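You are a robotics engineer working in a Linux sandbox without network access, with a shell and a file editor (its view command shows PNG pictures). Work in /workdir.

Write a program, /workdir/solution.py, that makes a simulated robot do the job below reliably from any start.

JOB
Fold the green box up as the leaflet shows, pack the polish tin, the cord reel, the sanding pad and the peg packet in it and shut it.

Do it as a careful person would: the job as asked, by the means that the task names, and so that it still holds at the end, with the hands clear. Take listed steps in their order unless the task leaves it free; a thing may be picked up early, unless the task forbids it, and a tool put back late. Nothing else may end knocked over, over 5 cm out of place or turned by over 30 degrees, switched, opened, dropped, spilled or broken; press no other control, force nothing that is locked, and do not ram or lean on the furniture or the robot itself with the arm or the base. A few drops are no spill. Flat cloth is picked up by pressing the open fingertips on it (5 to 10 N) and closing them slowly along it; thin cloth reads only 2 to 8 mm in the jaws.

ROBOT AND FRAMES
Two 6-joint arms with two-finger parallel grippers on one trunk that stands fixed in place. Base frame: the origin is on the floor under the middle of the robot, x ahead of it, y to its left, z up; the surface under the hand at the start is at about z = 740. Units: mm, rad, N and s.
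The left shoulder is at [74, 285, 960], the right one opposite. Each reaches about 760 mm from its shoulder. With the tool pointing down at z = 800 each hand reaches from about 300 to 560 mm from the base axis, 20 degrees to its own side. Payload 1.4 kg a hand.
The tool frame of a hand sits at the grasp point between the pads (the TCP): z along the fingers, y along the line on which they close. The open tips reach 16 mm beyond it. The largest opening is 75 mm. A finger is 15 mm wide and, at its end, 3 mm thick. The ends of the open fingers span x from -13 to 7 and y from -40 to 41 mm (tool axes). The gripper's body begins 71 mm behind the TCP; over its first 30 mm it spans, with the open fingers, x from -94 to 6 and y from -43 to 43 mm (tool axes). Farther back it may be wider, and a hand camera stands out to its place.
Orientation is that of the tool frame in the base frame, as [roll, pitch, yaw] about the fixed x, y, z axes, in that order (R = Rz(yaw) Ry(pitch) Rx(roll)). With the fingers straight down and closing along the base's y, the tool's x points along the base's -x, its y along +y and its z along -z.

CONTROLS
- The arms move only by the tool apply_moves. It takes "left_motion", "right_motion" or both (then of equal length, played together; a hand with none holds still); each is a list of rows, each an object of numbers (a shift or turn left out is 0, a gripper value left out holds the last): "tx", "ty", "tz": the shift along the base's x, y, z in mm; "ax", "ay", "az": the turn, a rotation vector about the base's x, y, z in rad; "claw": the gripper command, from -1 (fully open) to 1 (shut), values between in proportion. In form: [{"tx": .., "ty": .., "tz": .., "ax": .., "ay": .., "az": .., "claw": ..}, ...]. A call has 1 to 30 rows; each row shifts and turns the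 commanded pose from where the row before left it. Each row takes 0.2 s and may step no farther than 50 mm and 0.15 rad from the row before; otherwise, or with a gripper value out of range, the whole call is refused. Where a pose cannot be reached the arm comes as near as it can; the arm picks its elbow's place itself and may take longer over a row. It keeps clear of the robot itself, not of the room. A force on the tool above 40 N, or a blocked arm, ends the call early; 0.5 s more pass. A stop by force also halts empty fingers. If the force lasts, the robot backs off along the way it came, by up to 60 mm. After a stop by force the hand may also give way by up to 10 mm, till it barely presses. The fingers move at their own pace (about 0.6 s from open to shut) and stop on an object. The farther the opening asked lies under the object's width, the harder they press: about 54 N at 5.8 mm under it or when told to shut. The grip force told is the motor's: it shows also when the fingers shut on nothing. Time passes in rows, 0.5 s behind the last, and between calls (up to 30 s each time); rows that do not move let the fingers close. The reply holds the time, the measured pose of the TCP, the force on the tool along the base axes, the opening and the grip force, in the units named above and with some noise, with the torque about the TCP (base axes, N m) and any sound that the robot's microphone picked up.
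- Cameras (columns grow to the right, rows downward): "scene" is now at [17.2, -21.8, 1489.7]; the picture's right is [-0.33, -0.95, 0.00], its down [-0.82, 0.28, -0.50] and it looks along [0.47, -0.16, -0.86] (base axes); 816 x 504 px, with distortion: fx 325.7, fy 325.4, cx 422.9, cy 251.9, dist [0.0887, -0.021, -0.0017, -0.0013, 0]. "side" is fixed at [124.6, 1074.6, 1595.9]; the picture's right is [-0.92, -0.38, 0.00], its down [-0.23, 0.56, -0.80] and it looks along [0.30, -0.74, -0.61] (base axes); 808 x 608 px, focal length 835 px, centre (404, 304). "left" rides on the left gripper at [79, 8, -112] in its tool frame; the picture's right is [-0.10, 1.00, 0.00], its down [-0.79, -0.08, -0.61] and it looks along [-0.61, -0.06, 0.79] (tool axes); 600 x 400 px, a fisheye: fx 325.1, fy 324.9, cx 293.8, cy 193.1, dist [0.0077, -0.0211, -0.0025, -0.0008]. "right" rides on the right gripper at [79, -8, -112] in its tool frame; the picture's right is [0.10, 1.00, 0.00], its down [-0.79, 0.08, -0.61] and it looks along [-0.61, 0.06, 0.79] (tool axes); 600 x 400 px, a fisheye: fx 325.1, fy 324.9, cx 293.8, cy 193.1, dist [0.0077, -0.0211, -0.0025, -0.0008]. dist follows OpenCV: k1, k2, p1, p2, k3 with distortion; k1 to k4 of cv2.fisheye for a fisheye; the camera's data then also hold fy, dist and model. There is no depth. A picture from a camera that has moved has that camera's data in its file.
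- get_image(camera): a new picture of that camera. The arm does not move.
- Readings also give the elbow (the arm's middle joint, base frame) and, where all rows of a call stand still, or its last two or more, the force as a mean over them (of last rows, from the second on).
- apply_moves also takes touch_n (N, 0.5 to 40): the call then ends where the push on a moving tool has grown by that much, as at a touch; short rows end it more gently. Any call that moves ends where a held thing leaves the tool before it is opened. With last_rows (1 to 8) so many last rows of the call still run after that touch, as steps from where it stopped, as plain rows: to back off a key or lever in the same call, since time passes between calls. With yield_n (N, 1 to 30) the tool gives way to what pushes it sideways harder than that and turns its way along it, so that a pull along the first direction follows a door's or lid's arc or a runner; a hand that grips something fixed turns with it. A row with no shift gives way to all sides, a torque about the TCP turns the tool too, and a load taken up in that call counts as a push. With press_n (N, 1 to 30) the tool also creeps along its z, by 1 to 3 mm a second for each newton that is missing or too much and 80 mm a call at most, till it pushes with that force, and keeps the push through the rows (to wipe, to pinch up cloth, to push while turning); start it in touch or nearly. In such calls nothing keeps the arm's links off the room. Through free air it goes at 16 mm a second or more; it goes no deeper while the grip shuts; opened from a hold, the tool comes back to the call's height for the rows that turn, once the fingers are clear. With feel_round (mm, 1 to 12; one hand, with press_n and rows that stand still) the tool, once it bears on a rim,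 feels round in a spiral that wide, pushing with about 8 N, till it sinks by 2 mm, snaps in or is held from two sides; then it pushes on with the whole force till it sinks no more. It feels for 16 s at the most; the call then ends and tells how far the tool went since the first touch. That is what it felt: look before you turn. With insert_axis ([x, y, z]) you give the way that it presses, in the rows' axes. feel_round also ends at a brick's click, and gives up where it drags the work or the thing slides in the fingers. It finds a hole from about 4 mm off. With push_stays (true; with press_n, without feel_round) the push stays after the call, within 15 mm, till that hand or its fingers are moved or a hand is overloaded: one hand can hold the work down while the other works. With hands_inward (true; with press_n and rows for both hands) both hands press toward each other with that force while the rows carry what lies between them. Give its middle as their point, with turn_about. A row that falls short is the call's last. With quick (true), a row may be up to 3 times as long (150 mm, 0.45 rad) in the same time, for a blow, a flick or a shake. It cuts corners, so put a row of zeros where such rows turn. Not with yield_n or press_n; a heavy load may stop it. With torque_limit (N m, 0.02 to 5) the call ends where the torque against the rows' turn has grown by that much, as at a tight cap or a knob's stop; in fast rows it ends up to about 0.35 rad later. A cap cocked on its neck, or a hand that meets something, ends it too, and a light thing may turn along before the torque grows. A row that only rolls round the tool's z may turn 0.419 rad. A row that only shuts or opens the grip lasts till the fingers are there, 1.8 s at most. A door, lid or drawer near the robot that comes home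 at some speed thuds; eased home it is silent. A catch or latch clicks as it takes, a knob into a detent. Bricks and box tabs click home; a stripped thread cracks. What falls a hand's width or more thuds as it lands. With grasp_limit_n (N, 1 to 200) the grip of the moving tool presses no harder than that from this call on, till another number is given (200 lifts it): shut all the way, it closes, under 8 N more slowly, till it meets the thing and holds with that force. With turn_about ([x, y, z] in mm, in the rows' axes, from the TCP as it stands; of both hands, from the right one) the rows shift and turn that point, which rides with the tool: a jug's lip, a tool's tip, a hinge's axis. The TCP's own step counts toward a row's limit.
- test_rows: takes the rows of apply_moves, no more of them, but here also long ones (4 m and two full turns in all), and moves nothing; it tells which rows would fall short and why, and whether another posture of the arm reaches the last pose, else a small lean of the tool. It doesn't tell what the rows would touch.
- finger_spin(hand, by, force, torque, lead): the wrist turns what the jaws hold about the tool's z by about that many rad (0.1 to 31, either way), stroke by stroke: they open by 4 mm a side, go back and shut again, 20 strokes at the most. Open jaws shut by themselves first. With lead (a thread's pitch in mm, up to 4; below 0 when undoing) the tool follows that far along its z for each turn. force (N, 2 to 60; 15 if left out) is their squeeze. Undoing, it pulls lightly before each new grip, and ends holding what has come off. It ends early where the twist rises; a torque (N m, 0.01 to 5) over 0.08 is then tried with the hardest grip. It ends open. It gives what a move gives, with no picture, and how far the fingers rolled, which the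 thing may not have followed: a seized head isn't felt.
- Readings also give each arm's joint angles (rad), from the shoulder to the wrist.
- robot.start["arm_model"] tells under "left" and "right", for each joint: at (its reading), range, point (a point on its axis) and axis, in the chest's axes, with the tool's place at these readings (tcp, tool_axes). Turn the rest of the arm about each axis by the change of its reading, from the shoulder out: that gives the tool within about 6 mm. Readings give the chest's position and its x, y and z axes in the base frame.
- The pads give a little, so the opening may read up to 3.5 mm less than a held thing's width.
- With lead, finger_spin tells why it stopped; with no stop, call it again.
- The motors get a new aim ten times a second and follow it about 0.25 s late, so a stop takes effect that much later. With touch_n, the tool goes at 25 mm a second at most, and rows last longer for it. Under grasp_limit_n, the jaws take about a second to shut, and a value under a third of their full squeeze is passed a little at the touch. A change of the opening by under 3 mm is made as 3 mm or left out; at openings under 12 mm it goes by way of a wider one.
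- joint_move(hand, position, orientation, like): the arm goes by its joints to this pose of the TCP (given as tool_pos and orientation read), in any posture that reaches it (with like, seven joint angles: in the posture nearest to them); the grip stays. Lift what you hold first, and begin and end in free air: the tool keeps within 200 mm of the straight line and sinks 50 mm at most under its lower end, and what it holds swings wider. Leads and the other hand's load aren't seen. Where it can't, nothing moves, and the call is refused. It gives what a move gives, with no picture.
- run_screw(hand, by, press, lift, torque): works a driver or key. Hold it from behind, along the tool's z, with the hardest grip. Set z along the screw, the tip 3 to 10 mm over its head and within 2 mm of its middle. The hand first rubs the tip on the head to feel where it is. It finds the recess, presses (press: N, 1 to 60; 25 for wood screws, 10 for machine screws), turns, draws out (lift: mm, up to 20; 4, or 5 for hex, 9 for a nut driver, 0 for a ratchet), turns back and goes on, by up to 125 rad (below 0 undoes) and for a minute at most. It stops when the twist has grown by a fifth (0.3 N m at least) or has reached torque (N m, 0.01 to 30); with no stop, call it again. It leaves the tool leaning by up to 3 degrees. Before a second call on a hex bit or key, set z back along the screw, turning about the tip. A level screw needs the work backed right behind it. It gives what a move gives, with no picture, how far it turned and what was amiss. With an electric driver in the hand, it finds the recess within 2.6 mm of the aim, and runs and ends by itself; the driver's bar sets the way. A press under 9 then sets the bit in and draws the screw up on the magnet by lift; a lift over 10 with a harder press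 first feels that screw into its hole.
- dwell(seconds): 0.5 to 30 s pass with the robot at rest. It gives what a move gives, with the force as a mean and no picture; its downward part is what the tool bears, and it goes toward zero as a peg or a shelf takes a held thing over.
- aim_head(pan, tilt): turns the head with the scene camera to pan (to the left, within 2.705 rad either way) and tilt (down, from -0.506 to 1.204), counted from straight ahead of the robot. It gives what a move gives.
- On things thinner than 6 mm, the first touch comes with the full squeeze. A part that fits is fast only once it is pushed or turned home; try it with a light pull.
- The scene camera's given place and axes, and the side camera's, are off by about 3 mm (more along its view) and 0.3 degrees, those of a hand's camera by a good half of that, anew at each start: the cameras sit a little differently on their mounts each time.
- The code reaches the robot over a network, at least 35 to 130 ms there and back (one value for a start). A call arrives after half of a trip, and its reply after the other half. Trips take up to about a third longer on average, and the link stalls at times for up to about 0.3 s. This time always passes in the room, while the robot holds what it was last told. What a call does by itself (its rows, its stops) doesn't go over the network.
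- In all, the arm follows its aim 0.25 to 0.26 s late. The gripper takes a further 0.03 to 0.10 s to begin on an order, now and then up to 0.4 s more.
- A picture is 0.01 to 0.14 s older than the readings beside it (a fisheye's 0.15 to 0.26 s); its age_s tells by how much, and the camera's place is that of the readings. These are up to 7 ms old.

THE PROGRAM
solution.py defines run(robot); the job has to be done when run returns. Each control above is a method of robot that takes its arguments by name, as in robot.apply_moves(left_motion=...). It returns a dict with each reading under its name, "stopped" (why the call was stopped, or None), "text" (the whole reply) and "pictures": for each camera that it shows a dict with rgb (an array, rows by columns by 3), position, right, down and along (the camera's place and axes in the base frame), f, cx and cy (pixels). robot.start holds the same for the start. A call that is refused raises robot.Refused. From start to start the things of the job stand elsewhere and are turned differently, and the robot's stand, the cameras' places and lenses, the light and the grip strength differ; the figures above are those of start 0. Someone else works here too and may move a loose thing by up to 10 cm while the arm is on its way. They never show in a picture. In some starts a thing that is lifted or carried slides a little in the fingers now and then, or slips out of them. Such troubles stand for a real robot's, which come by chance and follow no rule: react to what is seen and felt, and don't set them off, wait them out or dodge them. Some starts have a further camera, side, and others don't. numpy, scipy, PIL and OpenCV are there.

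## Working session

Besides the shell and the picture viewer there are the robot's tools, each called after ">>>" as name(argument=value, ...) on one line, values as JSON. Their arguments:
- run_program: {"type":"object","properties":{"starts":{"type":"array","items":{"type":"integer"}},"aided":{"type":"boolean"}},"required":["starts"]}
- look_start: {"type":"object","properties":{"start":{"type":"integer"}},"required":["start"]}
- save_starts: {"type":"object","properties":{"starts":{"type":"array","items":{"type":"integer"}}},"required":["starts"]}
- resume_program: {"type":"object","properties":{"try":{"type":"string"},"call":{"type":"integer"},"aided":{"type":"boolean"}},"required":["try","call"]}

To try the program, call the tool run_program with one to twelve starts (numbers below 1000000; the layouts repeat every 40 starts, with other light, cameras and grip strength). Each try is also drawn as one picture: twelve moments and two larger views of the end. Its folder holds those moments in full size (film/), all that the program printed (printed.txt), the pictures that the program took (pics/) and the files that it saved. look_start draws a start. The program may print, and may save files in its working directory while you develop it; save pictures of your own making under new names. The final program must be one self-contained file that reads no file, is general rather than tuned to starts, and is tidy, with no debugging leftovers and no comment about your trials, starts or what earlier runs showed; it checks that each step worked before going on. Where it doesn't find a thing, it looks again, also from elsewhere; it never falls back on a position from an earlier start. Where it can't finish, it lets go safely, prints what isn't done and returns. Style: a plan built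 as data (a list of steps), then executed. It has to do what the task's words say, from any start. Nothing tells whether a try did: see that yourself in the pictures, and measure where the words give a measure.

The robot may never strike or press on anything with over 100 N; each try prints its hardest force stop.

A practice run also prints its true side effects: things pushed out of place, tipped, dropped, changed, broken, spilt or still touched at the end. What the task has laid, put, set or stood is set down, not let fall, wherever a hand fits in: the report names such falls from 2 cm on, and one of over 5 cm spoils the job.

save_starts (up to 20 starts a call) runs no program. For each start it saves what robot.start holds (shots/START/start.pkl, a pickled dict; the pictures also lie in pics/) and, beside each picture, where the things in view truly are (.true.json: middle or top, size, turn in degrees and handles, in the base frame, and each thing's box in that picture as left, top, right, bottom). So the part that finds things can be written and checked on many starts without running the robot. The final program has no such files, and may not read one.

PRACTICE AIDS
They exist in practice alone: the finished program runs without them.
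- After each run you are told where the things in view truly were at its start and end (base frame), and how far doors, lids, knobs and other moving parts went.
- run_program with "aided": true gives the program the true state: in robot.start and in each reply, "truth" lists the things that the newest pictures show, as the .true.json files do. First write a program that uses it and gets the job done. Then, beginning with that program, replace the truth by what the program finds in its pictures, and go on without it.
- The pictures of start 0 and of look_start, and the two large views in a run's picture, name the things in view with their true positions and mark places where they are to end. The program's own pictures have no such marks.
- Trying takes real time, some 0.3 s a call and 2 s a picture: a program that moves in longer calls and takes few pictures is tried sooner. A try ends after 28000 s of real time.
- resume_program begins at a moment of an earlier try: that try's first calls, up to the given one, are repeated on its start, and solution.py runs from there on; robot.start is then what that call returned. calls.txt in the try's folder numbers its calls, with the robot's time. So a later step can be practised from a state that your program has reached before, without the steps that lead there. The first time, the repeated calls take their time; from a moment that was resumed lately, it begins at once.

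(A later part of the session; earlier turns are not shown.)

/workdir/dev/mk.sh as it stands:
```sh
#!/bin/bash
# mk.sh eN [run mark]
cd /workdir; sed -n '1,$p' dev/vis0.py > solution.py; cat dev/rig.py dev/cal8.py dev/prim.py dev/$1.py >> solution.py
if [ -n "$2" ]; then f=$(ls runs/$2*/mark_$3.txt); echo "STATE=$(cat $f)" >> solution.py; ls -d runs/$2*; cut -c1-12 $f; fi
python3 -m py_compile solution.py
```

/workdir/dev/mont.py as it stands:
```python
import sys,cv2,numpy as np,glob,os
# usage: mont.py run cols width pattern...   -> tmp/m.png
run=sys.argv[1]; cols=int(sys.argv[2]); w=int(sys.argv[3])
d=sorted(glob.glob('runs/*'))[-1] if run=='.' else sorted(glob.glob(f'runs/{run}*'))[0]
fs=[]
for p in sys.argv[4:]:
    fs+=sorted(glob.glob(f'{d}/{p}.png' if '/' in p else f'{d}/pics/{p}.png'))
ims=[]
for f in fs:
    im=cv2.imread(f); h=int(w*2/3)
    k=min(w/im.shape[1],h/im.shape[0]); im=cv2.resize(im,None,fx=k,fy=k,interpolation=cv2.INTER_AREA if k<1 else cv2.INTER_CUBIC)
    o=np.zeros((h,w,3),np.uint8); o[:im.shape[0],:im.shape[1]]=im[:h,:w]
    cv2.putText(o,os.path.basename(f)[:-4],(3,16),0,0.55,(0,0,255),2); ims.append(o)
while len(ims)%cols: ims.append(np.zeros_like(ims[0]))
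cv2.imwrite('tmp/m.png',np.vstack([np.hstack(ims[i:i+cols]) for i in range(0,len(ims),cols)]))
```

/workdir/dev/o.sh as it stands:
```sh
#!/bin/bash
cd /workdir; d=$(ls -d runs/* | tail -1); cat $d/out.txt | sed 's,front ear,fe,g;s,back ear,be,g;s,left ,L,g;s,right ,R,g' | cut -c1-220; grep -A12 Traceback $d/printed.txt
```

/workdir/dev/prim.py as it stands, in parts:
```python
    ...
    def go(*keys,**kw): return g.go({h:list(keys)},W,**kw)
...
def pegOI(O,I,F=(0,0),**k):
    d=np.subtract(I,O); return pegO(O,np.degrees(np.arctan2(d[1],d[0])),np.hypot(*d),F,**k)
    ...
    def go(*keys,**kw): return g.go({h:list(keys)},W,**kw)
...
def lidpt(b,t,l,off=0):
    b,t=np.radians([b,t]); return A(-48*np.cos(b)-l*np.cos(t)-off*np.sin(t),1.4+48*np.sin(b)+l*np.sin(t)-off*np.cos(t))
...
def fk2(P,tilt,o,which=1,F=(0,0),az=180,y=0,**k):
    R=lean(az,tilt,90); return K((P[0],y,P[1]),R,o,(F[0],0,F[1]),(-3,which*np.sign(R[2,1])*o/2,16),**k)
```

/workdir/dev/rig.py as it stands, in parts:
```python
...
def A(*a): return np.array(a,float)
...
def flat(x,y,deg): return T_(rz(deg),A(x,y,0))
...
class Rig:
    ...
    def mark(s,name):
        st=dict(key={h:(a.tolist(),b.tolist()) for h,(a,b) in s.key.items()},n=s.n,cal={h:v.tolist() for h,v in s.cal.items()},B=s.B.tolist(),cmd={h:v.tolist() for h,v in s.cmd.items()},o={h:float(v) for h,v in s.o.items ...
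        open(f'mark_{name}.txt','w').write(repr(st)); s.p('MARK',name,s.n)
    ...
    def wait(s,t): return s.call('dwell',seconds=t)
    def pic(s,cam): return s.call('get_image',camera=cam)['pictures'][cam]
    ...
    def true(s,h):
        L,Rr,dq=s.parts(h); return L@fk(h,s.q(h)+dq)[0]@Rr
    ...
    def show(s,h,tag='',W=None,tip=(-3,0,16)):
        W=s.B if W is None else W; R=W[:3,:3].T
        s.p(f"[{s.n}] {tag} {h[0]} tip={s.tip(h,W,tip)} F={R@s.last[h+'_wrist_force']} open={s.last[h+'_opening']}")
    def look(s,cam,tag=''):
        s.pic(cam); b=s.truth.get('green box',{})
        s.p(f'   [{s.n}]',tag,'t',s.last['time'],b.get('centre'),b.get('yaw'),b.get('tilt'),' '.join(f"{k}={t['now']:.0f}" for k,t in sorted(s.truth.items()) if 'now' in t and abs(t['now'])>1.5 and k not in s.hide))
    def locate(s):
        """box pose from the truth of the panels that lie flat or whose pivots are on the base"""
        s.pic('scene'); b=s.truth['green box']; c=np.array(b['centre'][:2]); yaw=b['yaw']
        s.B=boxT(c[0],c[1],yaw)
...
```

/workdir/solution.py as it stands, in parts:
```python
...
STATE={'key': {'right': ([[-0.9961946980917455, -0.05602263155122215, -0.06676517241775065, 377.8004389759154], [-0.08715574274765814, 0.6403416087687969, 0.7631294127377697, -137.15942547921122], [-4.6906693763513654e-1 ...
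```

>>> resume_program(try="runs/058_start8", call=582, aided=true)

```text
start 8: the program ran to its end; ended at 1077 s after 34 calls; force stops 0; side effects: kit cord was dropped, not set down; picture: runs/059_start8/film.png
truly, at the start (base frame, mm): green box middle [384.0, -27.0, 741.0], turned 3.0 degrees; polish tin middle [382.0, -286.0, 750.0], turned 178.0 degrees; green box inside top [384.0, -25.0, 743.0], turned 3.0 degrees; cord reel middle [547.0, -278.0, 751.0], turned 79.0 degrees; sanding pad middle [291.0, -368.0, 750.0], turned -25.0 degrees; peg packet middle [245.0, -227.0, 750.0], turned 78.0 degrees; green box left side middle [274.0, -32.0, 741.0], turned to 0.0 degrees (shut 90.0, open 0.0); green box left back ear middle [269.0, 78.0, 741.0], turned to 0.0 degrees (shut 90.0, open 0.0); green box left front ear middle [280.0, -145.0, 741.0], turned to -0.0 degrees (shut 90.0, open 0.0); green box back wall middle [379.0, 84.0, 741.0], turned to -0.0 degrees (shut 90.0, open 0.0); green box front wall middle [390.0, -138.0, 741.0], turned to -0.0 degrees (shut 90.0, open 0.0); green box wall top middle [391.0, -165.0, 741.0], turned to -0.0 degrees (shut 90.0, open 0.0); green box left lid wing middle [273.0, 187.0, 741.0], turned to 0.0 degrees (shut 90.0, open 0.0); green box inner wall middle [393.0, -192.0, 741.0], turned to 0.0 degrees (shut 90.0, open 0.0); green box right side middle [495.0, -21.0, 741.0], turned to 0.0 degrees (shut 90.0, open 0.0); green box lid middle [374.0, 189.0, 741.0], turned to 0.0 degrees (shut 90.0, open 0.0)
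truly, at the end (base frame, mm): green box middle [373.0, -49.0, 741.0], turned 5.0 degrees; polish tin middle [412.0, -75.0, 753.0], turned -174.0 degrees; green box inside top [373.0, -47.0, 743.0], turned 5.0 degrees; cord reel middle [360.0, 5.0, 754.0], turned 90.0 degrees; sanding pad middle [291.0, -368.0, 750.0], turned -25.0 degrees; peg packet middle [348.0, -85.0, 753.0], turned 5.0 degrees; green box lid flap middle [380.0, -122.0, 808.0], turned to 88.4 degrees (shut 90.0, open 0.0); green box wall top middle [381.0, -132.0, 789.0], turned to 91.4 degrees (shut 90.0, open 0.0); green box lid middle [372.0, -38.0, 808.0], turned to 80.4 degrees (shut 90.0, open 0.0); green box inner wall middle [380.0, -128.0, 766.0], turned to 87.8 degrees (shut 90.0, open 0.0); green box front wall middle [381.0, -135.0, 766.0], turned to 89.4 degrees (shut 90.0, open 0.0); green box back wall middle [365.0, 39.0, 766.0], turned to 86.1 degrees (shut 90.0, open 0.0); green box left back ear middle [306.0, 29.0, 765.0], turned to 89.4 degrees (shut 90.0, open 0.0); green box right back ear middle [424.0, 40.0, 765.0], turned to 89.4 degrees (shut 90.0, open 0.0); green box left lid wing middle [294.0, -53.0, 791.0], turned to 98.2 degrees (shut 90.0, open 0.0); green box right lid wing middle [451.0, -39.0, 791.0], turned to 100.9 degrees (shut 90.0, open 0.0)
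truly, parts that move: green box left side turns from 90 (shut) to 0 (open) degrees: 0 at the start, 0 to 90.3 on the way, 90.3 at the end; green box left back ear turns from 90 (shut) to 0 (open) degrees: 0 at the start, 0 to 97.9 on the way, 89.4 at the end; green box left front ear turns from 90 (shut) to 0 (open) degrees: -0 at the start, -0 to -0 on the way, -0 at the end; green box back wall turns from 90 (shut) to 0 (open) degrees: -0 at the start, -0.3 to 90.8 on the way, 86.1 at the end; green box front wall turns from 90 (shut) to 0 (open) degrees: -0 at the start, -0 to 89.4 on the way, 89.4 at the end; green box wall top turns from 90 (shut) to 0 (open) degrees: -0 at the start, -0 to 92.9 on the way, 91.4 at the end; green box left lid wing turns from 90 (shut) to 0 (open) degrees: 0 at the start, 0 to 99 on the way, 98.2 at the end; green box inner wall turns from 90 (shut) to 0 (open) degrees: 0 at the start, 0 to 87.8 on the way, 87.8 at the end
```

```bash
cd /workdir; dev/o.sh
```

```text
   [586] 170 102 t 1037.1 [374.0, -49.0, 741.0] 6.0 0 back wall=91 Lbe=98 Llid wing=99 lid=65 lid flap=63 Rbe=97 Rlid wing=101
[586]  r tip=[171.1   1.3 104.3] F=[0.9 0.4 0.3] open=30.3
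   [589] 164 94 t 1038.4 [374.0, -49.0, 741.0] 6.0 0 back wall=91 Lbe=98 Llid wing=99 lid=65 lid flap=77 Rbe=96 Rlid wing=101
[589]  r tip=[163.2   1.4  95.7] F=[1.4 0.2 0.7] open=30.3
   [592] 157 84 t 1039.7 [374.0, -49.0, 741.0] 6.0 0 back wall=86 Lbe=96 Llid wing=99 lid=73 lid flap=96 Rbe=95 Rlid wing=101
[592]  r tip=[151.9  -1.5  86.6] F=[2.3 0.4 0.5] open=30.6
   [595] 159 68 t 1041.0 [374.0, -48.0, 741.0] 6.0 0 back wall=86 Lbe=91 Llid wing=99 lid=76 lid flap=99 Rbe=91 Rlid wing=101
[595]  r tip=[152.9  -1.5  72.7] F=[1.2 0.7 2. ] open=30.6
   [598] 160.5 56 t 1042.2 [374.0, -48.0, 741.0] 6.0 0 back wall=86 Lbe=90 Llid wing=99 lid=80 lid flap=99 Rbe=90 Rlid wing=101
[598]  r tip=[154.1  -1.7  60.5] F=[2.8 0.  1. ] open=30.6
MARK d 599
   [601] off t 1045.2 [373.0, -48.0, 741.0] 6.0 0 back wall=86 Lbe=90 Llid wing=99 lid=80 lid flap=88 Rbe=90 Rlid wing=101
   [604] 65 t 1046.9 [373.0, -48.0, 741.0] 6.0 0 back wall=86 Lbe=89 Llid wing=99 lid=80 lid flap=88 Rbe=89 Rlid wing=101
[604]  r tip=[148.7   2.   86.6] F=[ 2.4  2.4 11.6] open=0.0
   [606] 56 t 1048.1 [373.0, -48.0, 741.0] 6.0 0 back wall=86 Lbe=89 Llid wing=98 lid=81 lid flap=88 Rbe=89 Rlid wing=101
[606]  r tip=[148.8   1.9  85.9] F=[ 5.  -1.5 15.6] open=0.0
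   [608] 52 t 1049.3 [373.0, -48.0, 741.0] 6.0 0 back wall=86 Lbe=89 Llid wing=98 lid=81 lid flap=88 Rbe=89 Rlid wing=101
[608]  r tip=[148.9   1.8  85. ] F=[ 5.5  0.9 24.1] open=0.0
MARK e 609
   [612] free t 1056.1 [373.0, -49.0, 741.0] 5.0 0 back wall=86 Lbe=89 Llid wing=98 lid=80 lid flap=88 Rbe=89 Rlid wing=101
   [615]  t 1076.8 [373.0, -49.0, 741.0] 5.0 0 back wall=86 Lbe=89 Llid wing=98 lid=80 lid flap=88 Rbe=89 Rlid wing=101
```

```bash
cd /workdir; ls runs/059_start8/pics | grep right.png; python3 dev/mont.py 059 3 560 '*_right' '*_side'
```

```text
652_right.png
655_right.png
658_right.png
661_right.png
664_right.png
667_right.png
678_right.png
```

View /workdir/tmp/m.png

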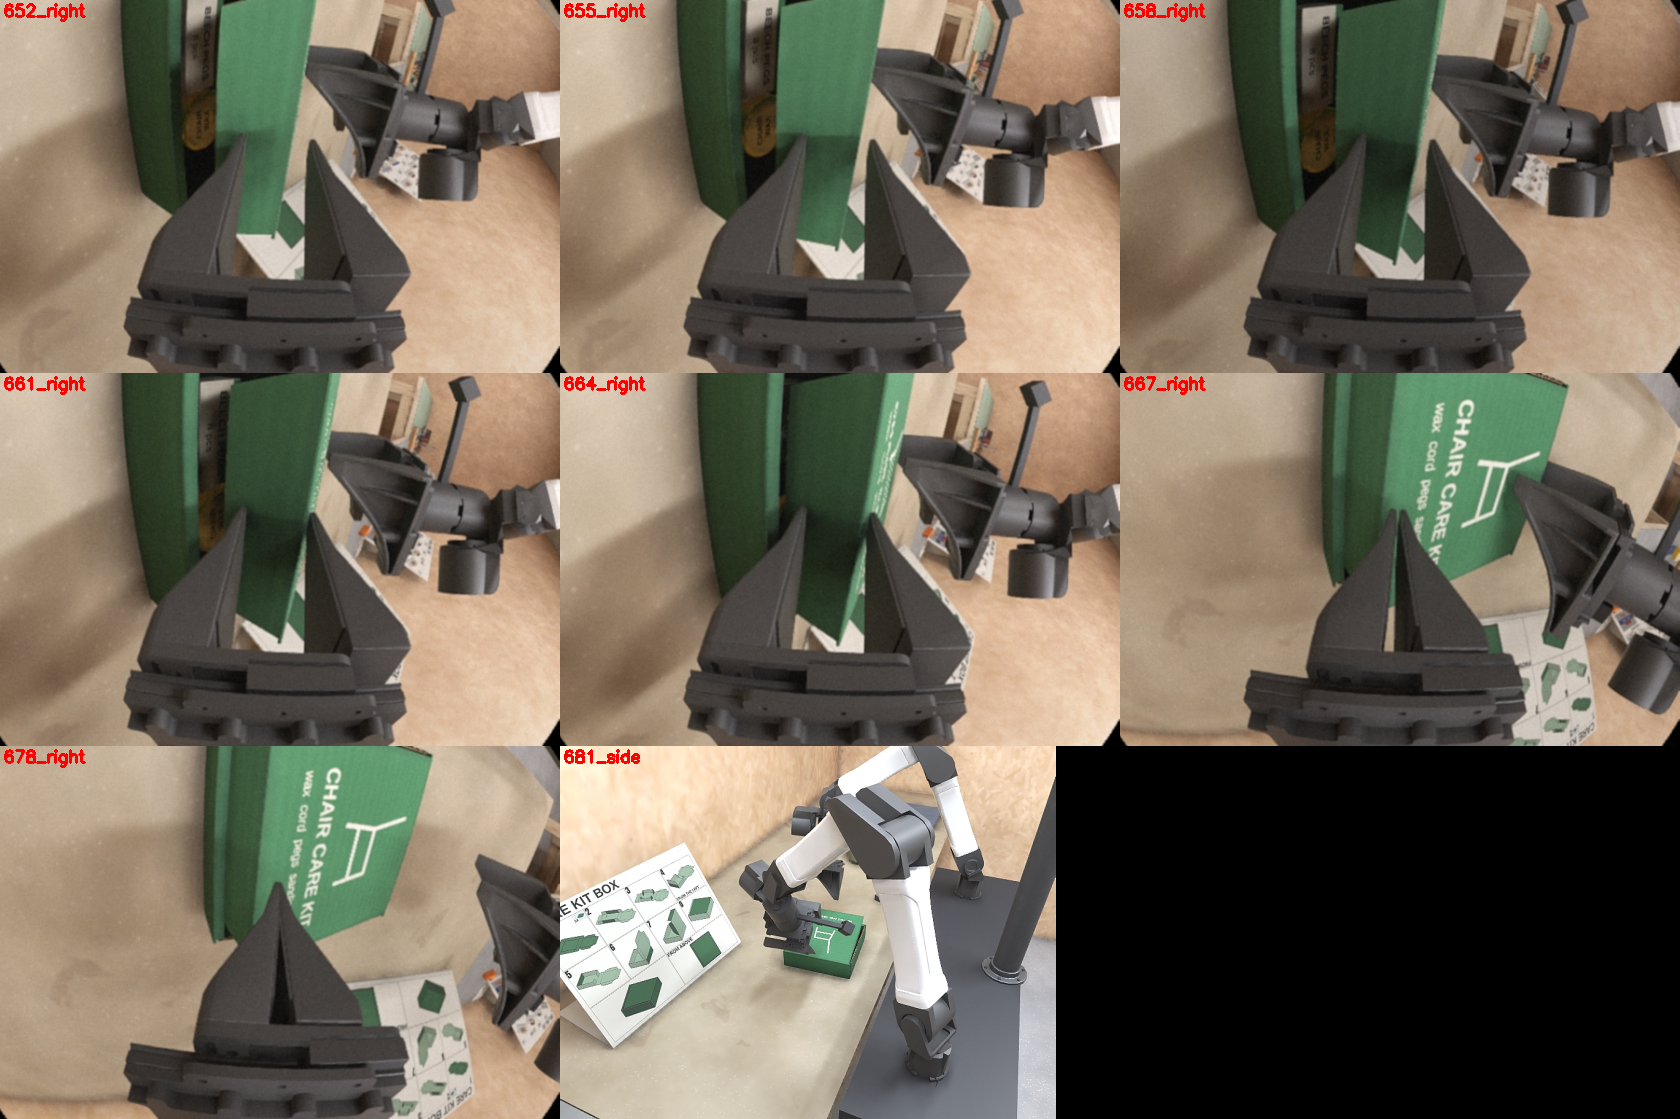

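```bash
cd /workdir; cat > dev/e41.py <<'E'
def run(robot):
    g=Rig(robot,STATE); L='left'; Rr='right'; g.hide=('left front ear','right front ear','left side','right side','front wall','wall top','inner wall')
    g.locate(); W=g.B@flat(0,86.5,-90); I=lidpt(90,158,55,1.5)
    def P(x,z,F=(0,0),o=30,**k): return fk2((x,z),58,o,-1,F,**k)
    for x,z,F,o in ((160,56,(-3,-3),23),(161,56,(-2,-4),16)):
        g.go({Rr:P(x,z,F,o,n=4)},W,step=8); g.look('scene',f'{x} {z}'); g.show(Rr,'',W,P(x,z,o=o).tip); g.pic(Rr)
    g.mark('d')
    g.go({Rr:[P(175,64,o=16,n=3),P(190,100,o=16),fk2((150,100),20,0)]},W); g.look('scene','off'); g.pic(Rr)
    for z,F in ((65,1),(56,3),(52,8),(52,14)):
        g.go({Rr:fk2((148,z),20,0,F=(0,-F),n=3)},W,step=8); g.look('scene',f'{z}'); g.show(Rr,'',W)
    g.wait(3); g.mark('e')
    g.go({Rr:fk2((160,120),20,0)},W); g.go({L:[pegOI(A(-24,52),I+A(-20,20),side=1),pegOI(A(-54,102),I+A(-50,70),side=1)]},W); g.look('scene','free'); g.pic(Rr); g.wait(20); g.look('scene'); g.pic('side')
E
dev/mk.sh e41 059 d
```

```text
runs/059_start8
{'key': {'ri
```

>>> resume_program(try="runs/059_start8", call=599, aided=true)

```text
start 8: the program ran to its end; ended at 1082 s after 26 calls; force stops 0; side effects: kit cord was dropped, not set down; picture: runs/060_start8/film.png
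truly, at the start (base frame, mm): green box middle [384.0, -27.0, 741.0], turned 3.0 degrees; polish tin middle [382.0, -286.0, 750.0], turned 178.0 degrees; green box inside top [384.0, -25.0, 743.0], turned 3.0 degrees; cord reel middle [547.0, -278.0, 751.0], turned 79.0 degrees; sanding pad middle [291.0, -368.0, 750.0], turned -25.0 degrees; peg packet middle [245.0, -227.0, 750.0], turned 78.0 degrees; green box left side middle [274.0, -32.0, 741.0], turned to 0.0 degrees (shut 90.0, open 0.0); green box left back ear middle [269.0, 78.0, 741.0], turned to 0.0 degrees (shut 90.0, open 0.0); green box left front ear middle [280.0, -145.0, 741.0], turned to -0.0 degrees (shut 90.0, open 0.0); green box back wall middle [379.0, 84.0, 741.0], turned to -0.0 degrees (shut 90.0, open 0.0); green box front wall middle [390.0, -138.0, 741.0], turned to -0.0 degrees (shut 90.0, open 0.0); green box wall top middle [391.0, -165.0, 741.0], turned to -0.0 degrees (shut 90.0, open 0.0); green box left lid wing middle [273.0, 187.0, 741.0], turned to 0.0 degrees (shut 90.0, open 0.0); green box inner wall middle [393.0, -192.0, 741.0], turned to 0.0 degrees (shut 90.0, open 0.0); green box right side middle [495.0, -21.0, 741.0], turned to 0.0 degrees (shut 90.0, open 0.0); green box lid middle [374.0, 189.0, 741.0], turned to 0.0 degrees (shut 90.0, open 0.0)
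truly, at the end (base frame, mm): green box middle [373.0, -48.0, 741.0], turned 5.0 degrees; green box inside top [373.0, -46.0, 743.0], turned 5.0 degrees; sanding pad middle [291.0, -368.0, 750.0], turned -25.0 degrees; green box wall top middle [381.0, -131.0, 789.0], turned to 91.3 degrees (shut 90.0, open 0.0); green box inner wall middle [381.0, -127.0, 766.0], turned to 87.9 degrees (shut 90.0, open 0.0); green box front wall middle [381.0, -134.0, 766.0], turned to 89.4 degrees (shut 90.0, open 0.0); green box back wall middle [365.0, 40.0, 766.0], turned to 87.6 degrees (shut 90.0, open 0.0); green box lid flap middle [380.0, -122.0, 763.0], turned to 84.9 degrees (shut 90.0, open 0.0); green box left front ear middle [324.0, -136.0, 765.0], turned to 89.6 degrees (shut 90.0, open 0.0); green box left back ear middle [306.0, 30.0, 765.0], turned to 89.4 degrees (shut 90.0, open 0.0); green box lid middle [372.0, -41.0, 786.0], turned to 94.7 degrees (shut 90.0, open 0.0); green box left lid wing middle [294.0, -51.0, 768.0], turned to 98.5 degrees (shut 90.0, open 0.0); green box left side middle [287.0, -56.0, 766.0], turned to 90.3 degrees (shut 90.0, open 0.0); green box right side middle [459.0, -39.0, 766.0], turned to 91.0 degrees (shut 90.0, open 0.0); box leaflet middle [723.0, 206.0, 873.0], turned -97.0 degrees
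truly, parts that move: green box left side turns from 90 (shut) to 0 (open) degrees: 0 at the start, 0 to 90.3 on the way, 90.3 at the end; green box left back ear turns from 90 (shut) to 0 (open) degrees: 0 at the start, 0 to 97.7 on the way, 89.4 at the end; green box left front ear turns from 90 (shut) to 0 (open) degrees: -0 at the start, -0 to 89.6 on the way, 89.6 at the end; green box back wall turns from 90 (shut) to 0 (open) degrees: -0 at the start, -0 to 90.8 on the way, 87.6 at the end; green box front wall turns from 90 (shut) to 0 (open) degrees: -0 at the start, -0 to 89.4 on the way, 89.4 at the end; green box wall top turns from 90 (shut) to 0 (open) degrees: -0 at the start, -0 to 91.5 on the way, 91.3 at the end; green box left lid wing turns from 90 (shut) to 0 (open) degrees: 0 at the start, 0 to 98.7 on the way, 98.5 at the end; green box inner wall turns from 90 (shut) to 0 (open) degrees: 0 at the start, 0 to 87.9 on the way, 87.9 at the end
```

```bash
cd /workdir; dev/o.sh; cat runs/060*/printed.txt | tail -5
```

```text
   [602] 160 56 t 1044.5 [373.0, -47.0, 741.0] 6.0 0 back wall=87 Lbe=89 Llid wing=99 lid=85 lid flap=94
[602]  r tip=[157.8  -2.5  52.5] F=[ 0.8 -1.  -0.4] open=22.2
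   [605] 161 56 t 1046.0 [373.0, -47.0, 741.0] 6.0 0 back wall=87 Lbe=89 Llid wing=99 lid=88 lid flap=90
[605]  r tip=[158.5  -2.4  51.5] F=[1.8 3.7 0.3] open=16.2
MARK d 606
   [608] off t 1048.9 [373.0, -47.0, 741.0] 6.0 0 back wall=87 Lbe=89 Llid wing=99 lid=88 lid flap=90
   [611] 65 t 1050.6 [373.0, -47.0, 741.0] 6.0 0 back wall=87 Lbe=89 Llid wing=99 lid=88 lid flap=90
[611]  r tip=[148.4  -0.3  65.4] F=[0.1 0.4 0.9] open=0.0
   [613] 56 t 1051.8 [373.0, -47.0, 741.0] 6.0 0 back wall=87 Lbe=89 Llid wing=98 lid=92 lid flap=88
[613]  r tip=[149.9  -0.1  53. ] F=[-0.7  2.   1.7] open=0.0
   [615] 52 t 1053.0 [373.0, -48.0, 741.0] 5.0 0 back wall=88 Lbe=89 Llid wing=98 lid=95 lid flap=85
[615]  r tip=[152.4  -3.3  43.7] F=[-0.5  2.9  3.9] open=0.0
   [617] 52 t 1054.3 [373.0, -48.0, 741.0] 5.0 0 back wall=88 Lbe=89 Llid wing=98 lid=95 lid flap=85
[617]  r tip=[152.4  -3.4  42.3] F=[-0.2  3.  11.7] open=0.0
MARK e 618
   [621] free t 1061.2 [373.0, -48.0, 741.0] 5.0 0 back wall=88 Lbe=89 Llid wing=98 lid=95 lid flap=85
   [624]  t 1081.9 [373.0, -48.0, 741.0] 5.0 0 back wall=88 Lbe=89 Llid wing=98 lid=95 lid flap=85
```

```bash
cd /workdir; cat tmp/lay.py; python3 - <<'E'
import json,glob,pickle
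for s in range(40):
    d={}
    for f in glob.glob(f'shots/{s}/pics/*.true.json'):
        for t in json.load(open(f)).get('things',[]): d[t['name']]=t
    r=pickle.load(open(f'shots/{s}/start.pkl','rb'))
    def f(n): 
        t=d.get(n); return '-' if not t else f"{t['centre'][0]:.0f},{t['centre'][1]:.0f},{t['yaw']:.0f}"
    print(s,'B',f('green box'),'| tin',f('polish tin').rsplit(',',1)[0],'reel',f('cord reel').rsplit(',',1)[0],'pad',f('sanding pad'),'peg',f('peg packet'),'| L',f('box leaflet'),'side' in r['pictures'])
E
```

```text
import sys,json,glob; sys.path.insert(0,'dev')
from vis0 import *
ims=[]
S=0.26
X0,X1,Y0,Y1=80,900,-620,760
def px(P): return np.c_[(Y1-P[:,1])*S,(X1-P[:,0])*S].astype(np.int32)
H=np.array(HALF); O=np.r_[H,H[::-1]*[-1,1]]
for s in range(40):
    st=pickle.load(open(f'shots/{s}/start.pkl','rb')); p=st['pictures']['scene']
    Y,X=np.meshgrid(np.arange(Y1,Y0,-1/S),np.arange(X1,X0,-1/S))
    m=proj(p,camT(p),np.stack([X,Y,np.full_like(X,740)],-1)).astype(np.float32)
    im=cv2.remap(p['rgb'],m[...,0],m[...,1],cv2.INTER_LINEAR)[...,::-1].copy()
    cv2.polylines(im,[px(O+[400,-20])],True,(255,0,0),1)
    cv2.putText(im,str(s),(3,16),0,0.6,(0,0,255),2); ims.append(im)
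for k in (0,1): cv2.imwrite(f'tmp/lay{k}.png',np.vstack([np.hstack(ims[i:i+5]) for i in range(20*k,20*k+20,5)]))
0 B 491,34,16 | tin 300,-296 reel 340,-143 pad 564,-209,-50 peg 408,-226,135 | L - True
1 B 478,145,33 | tin 526,-293 reel 496,-125 pad 407,-238,-100 peg 729,-161,-149 | L - True
2 B 372,109,8 | tin 258,-118 reel 398,-295 pad 585,-111,-108 peg 335,-171,76 | L - True
3 B 389,83,12 | tin 288,-312 reel 212,-73 pad 358,-189,105 peg 473,-190,149 | L - True
4 B 446,99,24 | tin 434,-201 reel 648,-217 pad 558,-149,-65 peg 492,-350,159 | L - True
5 B 301,270,-10 | tin 435,-77 reel 338,-93 pad 286,9,-18 peg 385,-195,112 | L - True
6 B 383,77,28 | tin 250,-130 reel 215,-272 pad 416,-280,69 peg 334,-245,-111 | L - True
7 B 526,235,20 | tin 445,-45 reel 365,-15 pad 579,-75,-37 peg 648,-225,85 | L - True
8 B 384,-27,3 | tin 382,-286 reel 547,-278 pad 291,-368,-25 peg 245,-227,78 | L - True
9 B 405,184,17 | tin 364,-248 reel 383,-131 pad 291,-177,2 peg 470,-259,-71 | L - True
10 B 390,202,34 | tin 468,-122 reel 533,-21 pad 536,-206,-151 peg 385,-238,121 | L - True
11 B 435,162,-2 | tin 428,-104 reel 600,-43 pad 294,-196,88 peg 391,-188,-38 | L - True
12 B 495,210,29 | tin 511,-243 reel 519,-69 pad 299,9,103 peg 341,-93,132 | L - True
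13 B 482,62,2 | tin 298,-70 reel 610,-256 pad 426,-243,-154 peg 326,-269,-68 | L - True
14 B 474,129,31 | tin 400,-182 reel 389,-372 pad 486,-306,-167 peg 528,-224,-6 | L - True
15 B 478,325,21 | tin 581,-259 reel 482,-4 pad 378,-162,-135 peg 535,-100,93 | L - True
16 B 333,174,-13 | tin 330,-79 reel 392,-190 pad 490,-65,-12 peg 615,-132,-173 | L - True
17 B 425,162,-24 | tin 452,-180 reel 330,-320 pad 441,-312,107 peg 544,-187,-132 | L - True
18 B 381,133,-23 | tin 529,-254 reel 353,-264 pad 508,-84,-171 peg 643,-27,116 | L - True
19 B 510,169,41 | tin 374,-257 reel 411,-99 pad 503,-72,-147 peg 644,-217,66 | L - True
20 B 374,291,47 | tin 316,-255 reel 410,-4 pad 308,-111,19 peg 578,-79,-175 | L - True
21 B 374,194,6 | tin 371,-110 reel 430,-260 pad 504,-109,-105 peg 566,-244,-134 | L - True
22 B 458,135,-16 | tin 439,-268 reel 326,-139 pad 562,-139,124 peg 628,-36,172 | L - True
23 B 405,167,-6 | tin 316,-235 reel 295,-102 pad 424,-213,123 peg 494,-102,12 | L - True
24 B 472,317,171 | tin 256,90 reel 423,-244 pad 314,-87,-56 peg 487,-91,-105 | L - True
25 B 522,272,-172 | tin 540,-179 reel 428,-191 pad 414,-86,-136 peg 494,-270,31 | L - True
26 B 325,241,9 | tin 221,-61 reel 309,-4 pad 450,1,50 peg 341,-133,107 | L - True
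27 B 488,97,-153 | tin 382,-263 reel 390,-346 pad 380,-162,108 peg 583,-299,-57 | L - True
28 B 491,173,3 | tin 475,-63 reel 475,-148 pad 600,-211,0 peg 692,-67,105 | L - True
29 B 487,184,20 | tin 384,-160 reel 373,-311 pad 551,-136,-15 peg 538,-221,-153 | L - True
30 B 479,206,7 | tin 424,-168 reel 422,-314 pad 593,-200,-36 peg 405,-64,-78 | L - True
31 B 394,139,6 | tin 342,-131 reel 561,-57 pad 668,-77,2 peg 436,-174,-60 | L - True
32 B 475,267,-4 | tin 404,-124 reel 577,-147 pad 372,-14,94 peg 295,-20,-66 | L - True
33 B 513,72,27 | tin 441,-151 reel 567,-348 pad 458,-376,-150 peg 648,-152,-148 | L - True
34 B 386,184,-8 | tin 491,-195 reel 385,-249 pad 347,-160,-99 peg 562,-327,106 | L - True
35 B 418,223,-11 | tin 318,-3 reel 444,-160 pad 490,-70,8 peg 400,-39,90 | L - True
36 B 410,110,-28 | tin 219,-70 reel 252,-342 pad 450,-139,105 peg 383,-360,81 | L - True
37 B 383,223,-23 | tin 478,-340 reel 303,-109 pad 526,-156,37 peg 390,-97,14 | L - True
38 B 524,33,2 | tin 320,-62 reel 386,-144 pad 431,-362,-95 peg 417,-248,-155 | L - True
39 B 402,172,-5 | tin 504,-36 reel 474,-122 pad 296,-217,-156 peg 387,-98,157 | L - True
```

View /workdir/tmp/lay0.png

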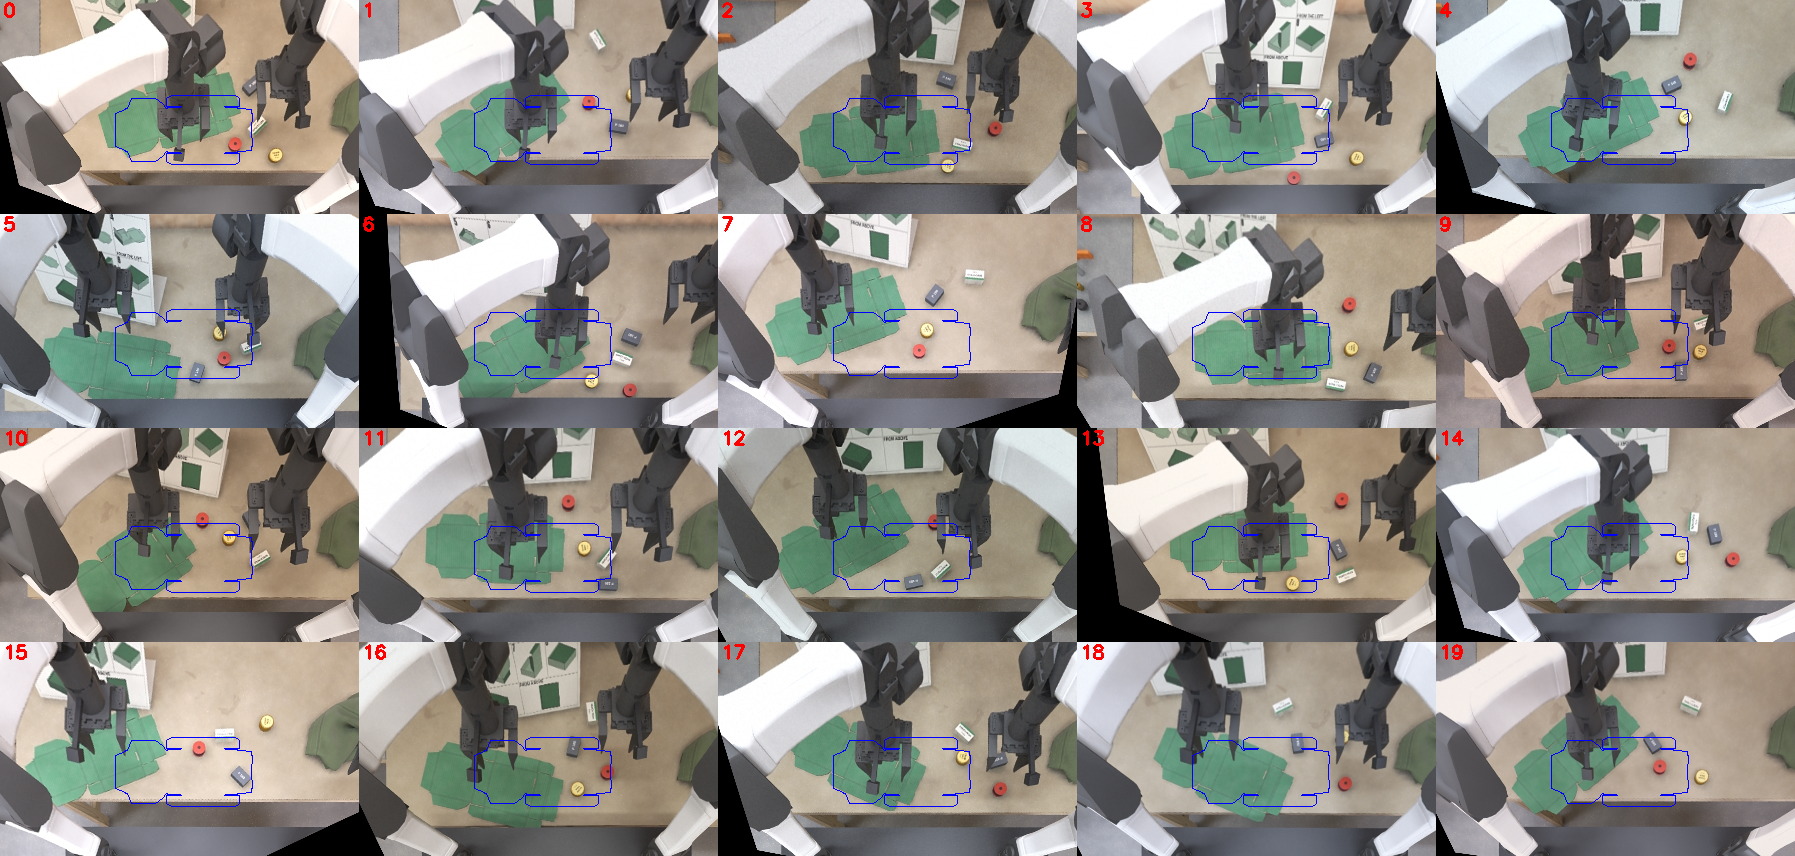

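View /workdir/tmp/lay1.png

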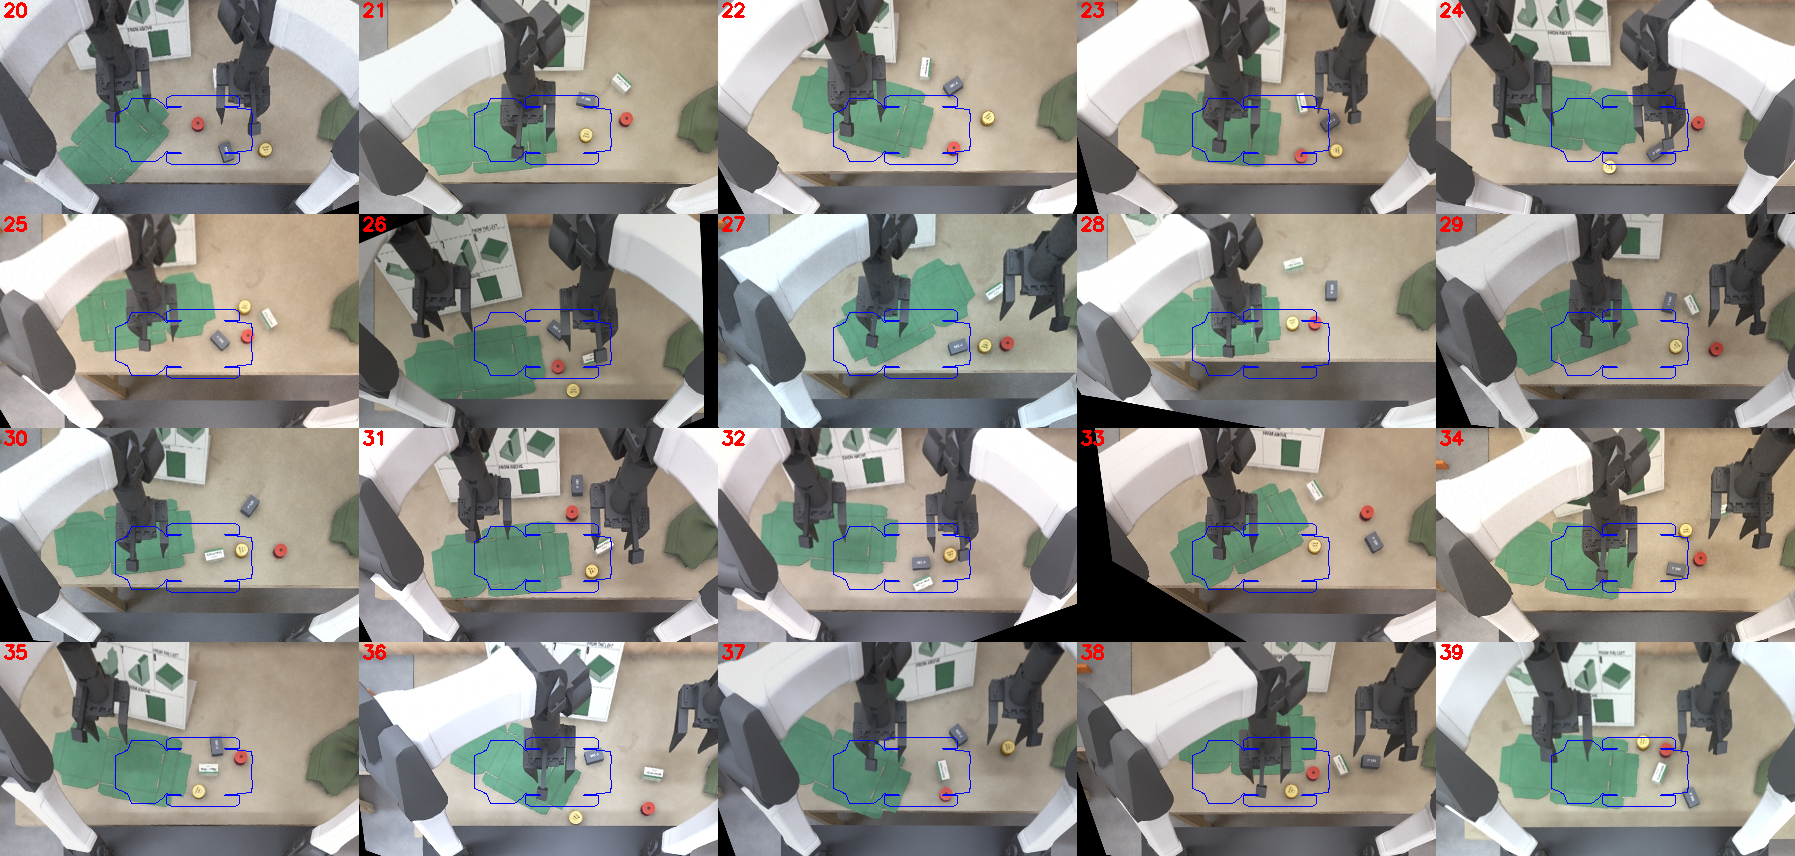

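```bash
cd /workdir; cat tmp/cal5.py; grep -n "get_image\|pic(" runs/004_start8/solution.py | head; sed -n '/^def run/,$p' runs/004_start8/solution.py; ls runs/046_start8/pics | grep png | tr '\n' ' '; ls runs/053_start8/pics | grep png | tr '\n' ' '; cat runs/046_start8/pics/$(ls runs/046_start8/pics | grep 'left.json' | head -1)
```

```text
exec(open('tmp/cal3.py').read().split("for run in")[0])
D=pickle.load(open(f'tmp/004_start8.pkl','rb')); out={}
for h in ['left','right']:
    M=np.linalg.inv(toolT(st,h))@camT(st['pictures'][h])
    arm=Arm(D['model'][h]); ds=[d for d in D['pics'] if d['cam']==h and d['rms']<0.6 and np.sqrt(np.diag(d['C']))[:3].max()<4]
    if h=='left': ds=ds[1:]
    m=np.isin(names,['dq','bt','br','tt'])
    def errs(y):
        x=np.zeros(len(names)); x[m]=y; W=[]
        for d in ds:
            T=model(arm,d['q'],x,M); e=np.r_[T[:3,3]-d['T'][:3,3],200*logr(T[:3,:3]@d['T'][:3,:3].T)]
            W.append(np.linalg.solve(np.linalg.cholesky(d['C']*0.5+np.eye(6)*.09),e))
        return np.array(W)
    s=least_squares(lambda y:np.r_[errs(y).ravel(),y/np.r_[[20]*9,[3]*3,[2]*3]],np.zeros(m.sum()),loss='soft_l1')
    out[h]=s.x.round(2).tolist()
print('CAL8 =',out)
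55:    def pic(s,cam):
56:        r=s.call('get_image',camera=cam); return r['pictures'][cam]
65:        p=g.pic(cam); pics.append(dict(cam=cam,pic=p,read={k:v for k,v in g.last.items() if k not in('pictures','text')}))
def run(robot):
    g=Rig(robot); rng=np.random.default_rng(1)
    b=g.truth['green box']; c=A(*b['centre']); pics=[]
    def shot(cam):
        p=g.pic(cam); pics.append(dict(cam=cam,pic=p,read={k:v for k,v in g.last.items() if k not in('pictures','text')}))
    park={'left':(A(250,400,950),DOWN),'right':(A(250,-400,950),DOWN)}
    g.go(left=park['left'],right=park['right'],step=40); shot('scene')
    for h,sg in (('left',1),('right',-1)):
        for i in range(18):
            yaw=-sg*rng.uniform(-30,110); tilt=rng.uniform(0,40); d=rng.uniform(-100,100)
            az=-sg*50+d
            R=rv(np.radians(tilt)*A(np.sin(np.radians(az)),-np.cos(np.radians(az)),0))@rz(yaw)@DOWN
            p=c+A(rng.uniform(-90,50),rng.uniform(-120,140),rng.uniform(55,150))
            g.go(**{h:(p,R,1)},step=40,turn=0.14); g.go(**{h:(None,None)},n=1)
            shot(h)
        g.go(**{h:park[h]},step=40)
    pickle.dump(dict(pics=pics,model=robot.start['arm_model'],start={k:v for k,v in robot.start.items() if k!='pictures'}),open('data.pkl','wb'))
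209_right.png 214_scene.png 219_right.png 220_scene.png 229_left.png 231_left.png 236_right.png 237_scene.png 242_right.png 243_scene.png 252_left.png 254_left.png 259_right.png 262_scene.png 267_left.png 268_scene.png 277_right.png 279_right.png 284_left.png 285_scene.png 290_left.png 291_scene.png 300_right.png 302_right.png 307_left.png 310_scene.png 311_scene.png 406_left.png 409_scene.png 414_left.png 432_left.png 436_left.png 439_scene.png 440_left.png 445_left.png 456_left.png 460_left.png 463_scene.png 464_left.png 469_left.png 479_left.png 483_left.png 486_scene.png 487_left.png 491_scene.png 495_left.png 497_left.png 499_left.png 501_left.png 503_left.png 505_left.png 507_left.png 509_left.png 513_left.png 515_left.png 517_left.png 519_left.png 521_left.png 523_left.png 525_left.png 528_left.png {"position": [452.1, 161.5, 816.5], "right": [0.9916, -0.1055, 0.0746], "down": [-0.1051, -0.3242, 0.9401], "along": [-0.075, -0.9401, -0.3326], "f": 325.1, "cx": 293.8, "cy": 193.1, "fy": 324.9, "dist": [0.0077, -0.0211, -0.0025, -0.0008], "model": "fisheye", "age_s": 0.192}
```

```bash
cd /workdir; python3 - <<'E'
import cv2,numpy as np
a=[cv2.resize(cv2.imread(f'runs/{r}_start8/pics/{n}_scene.png')[240:390,280:540],None,fx=3.08,fy=3.08,interpolation=cv2.INTER_CUBIC)[:460,:800] for r,n in (('046',311),('053',486))]
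b=[cv2.resize(cv2.imread(f'runs/{r}_start8/pics/{n}.png'),(800,533)) for r,n in (('046','302_right'),('046','307_left'))]
cv2.imwrite('tmp/m.png',np.vstack([np.hstack(a),np.hstack(b)]))
E
```

```text
(no output)
```

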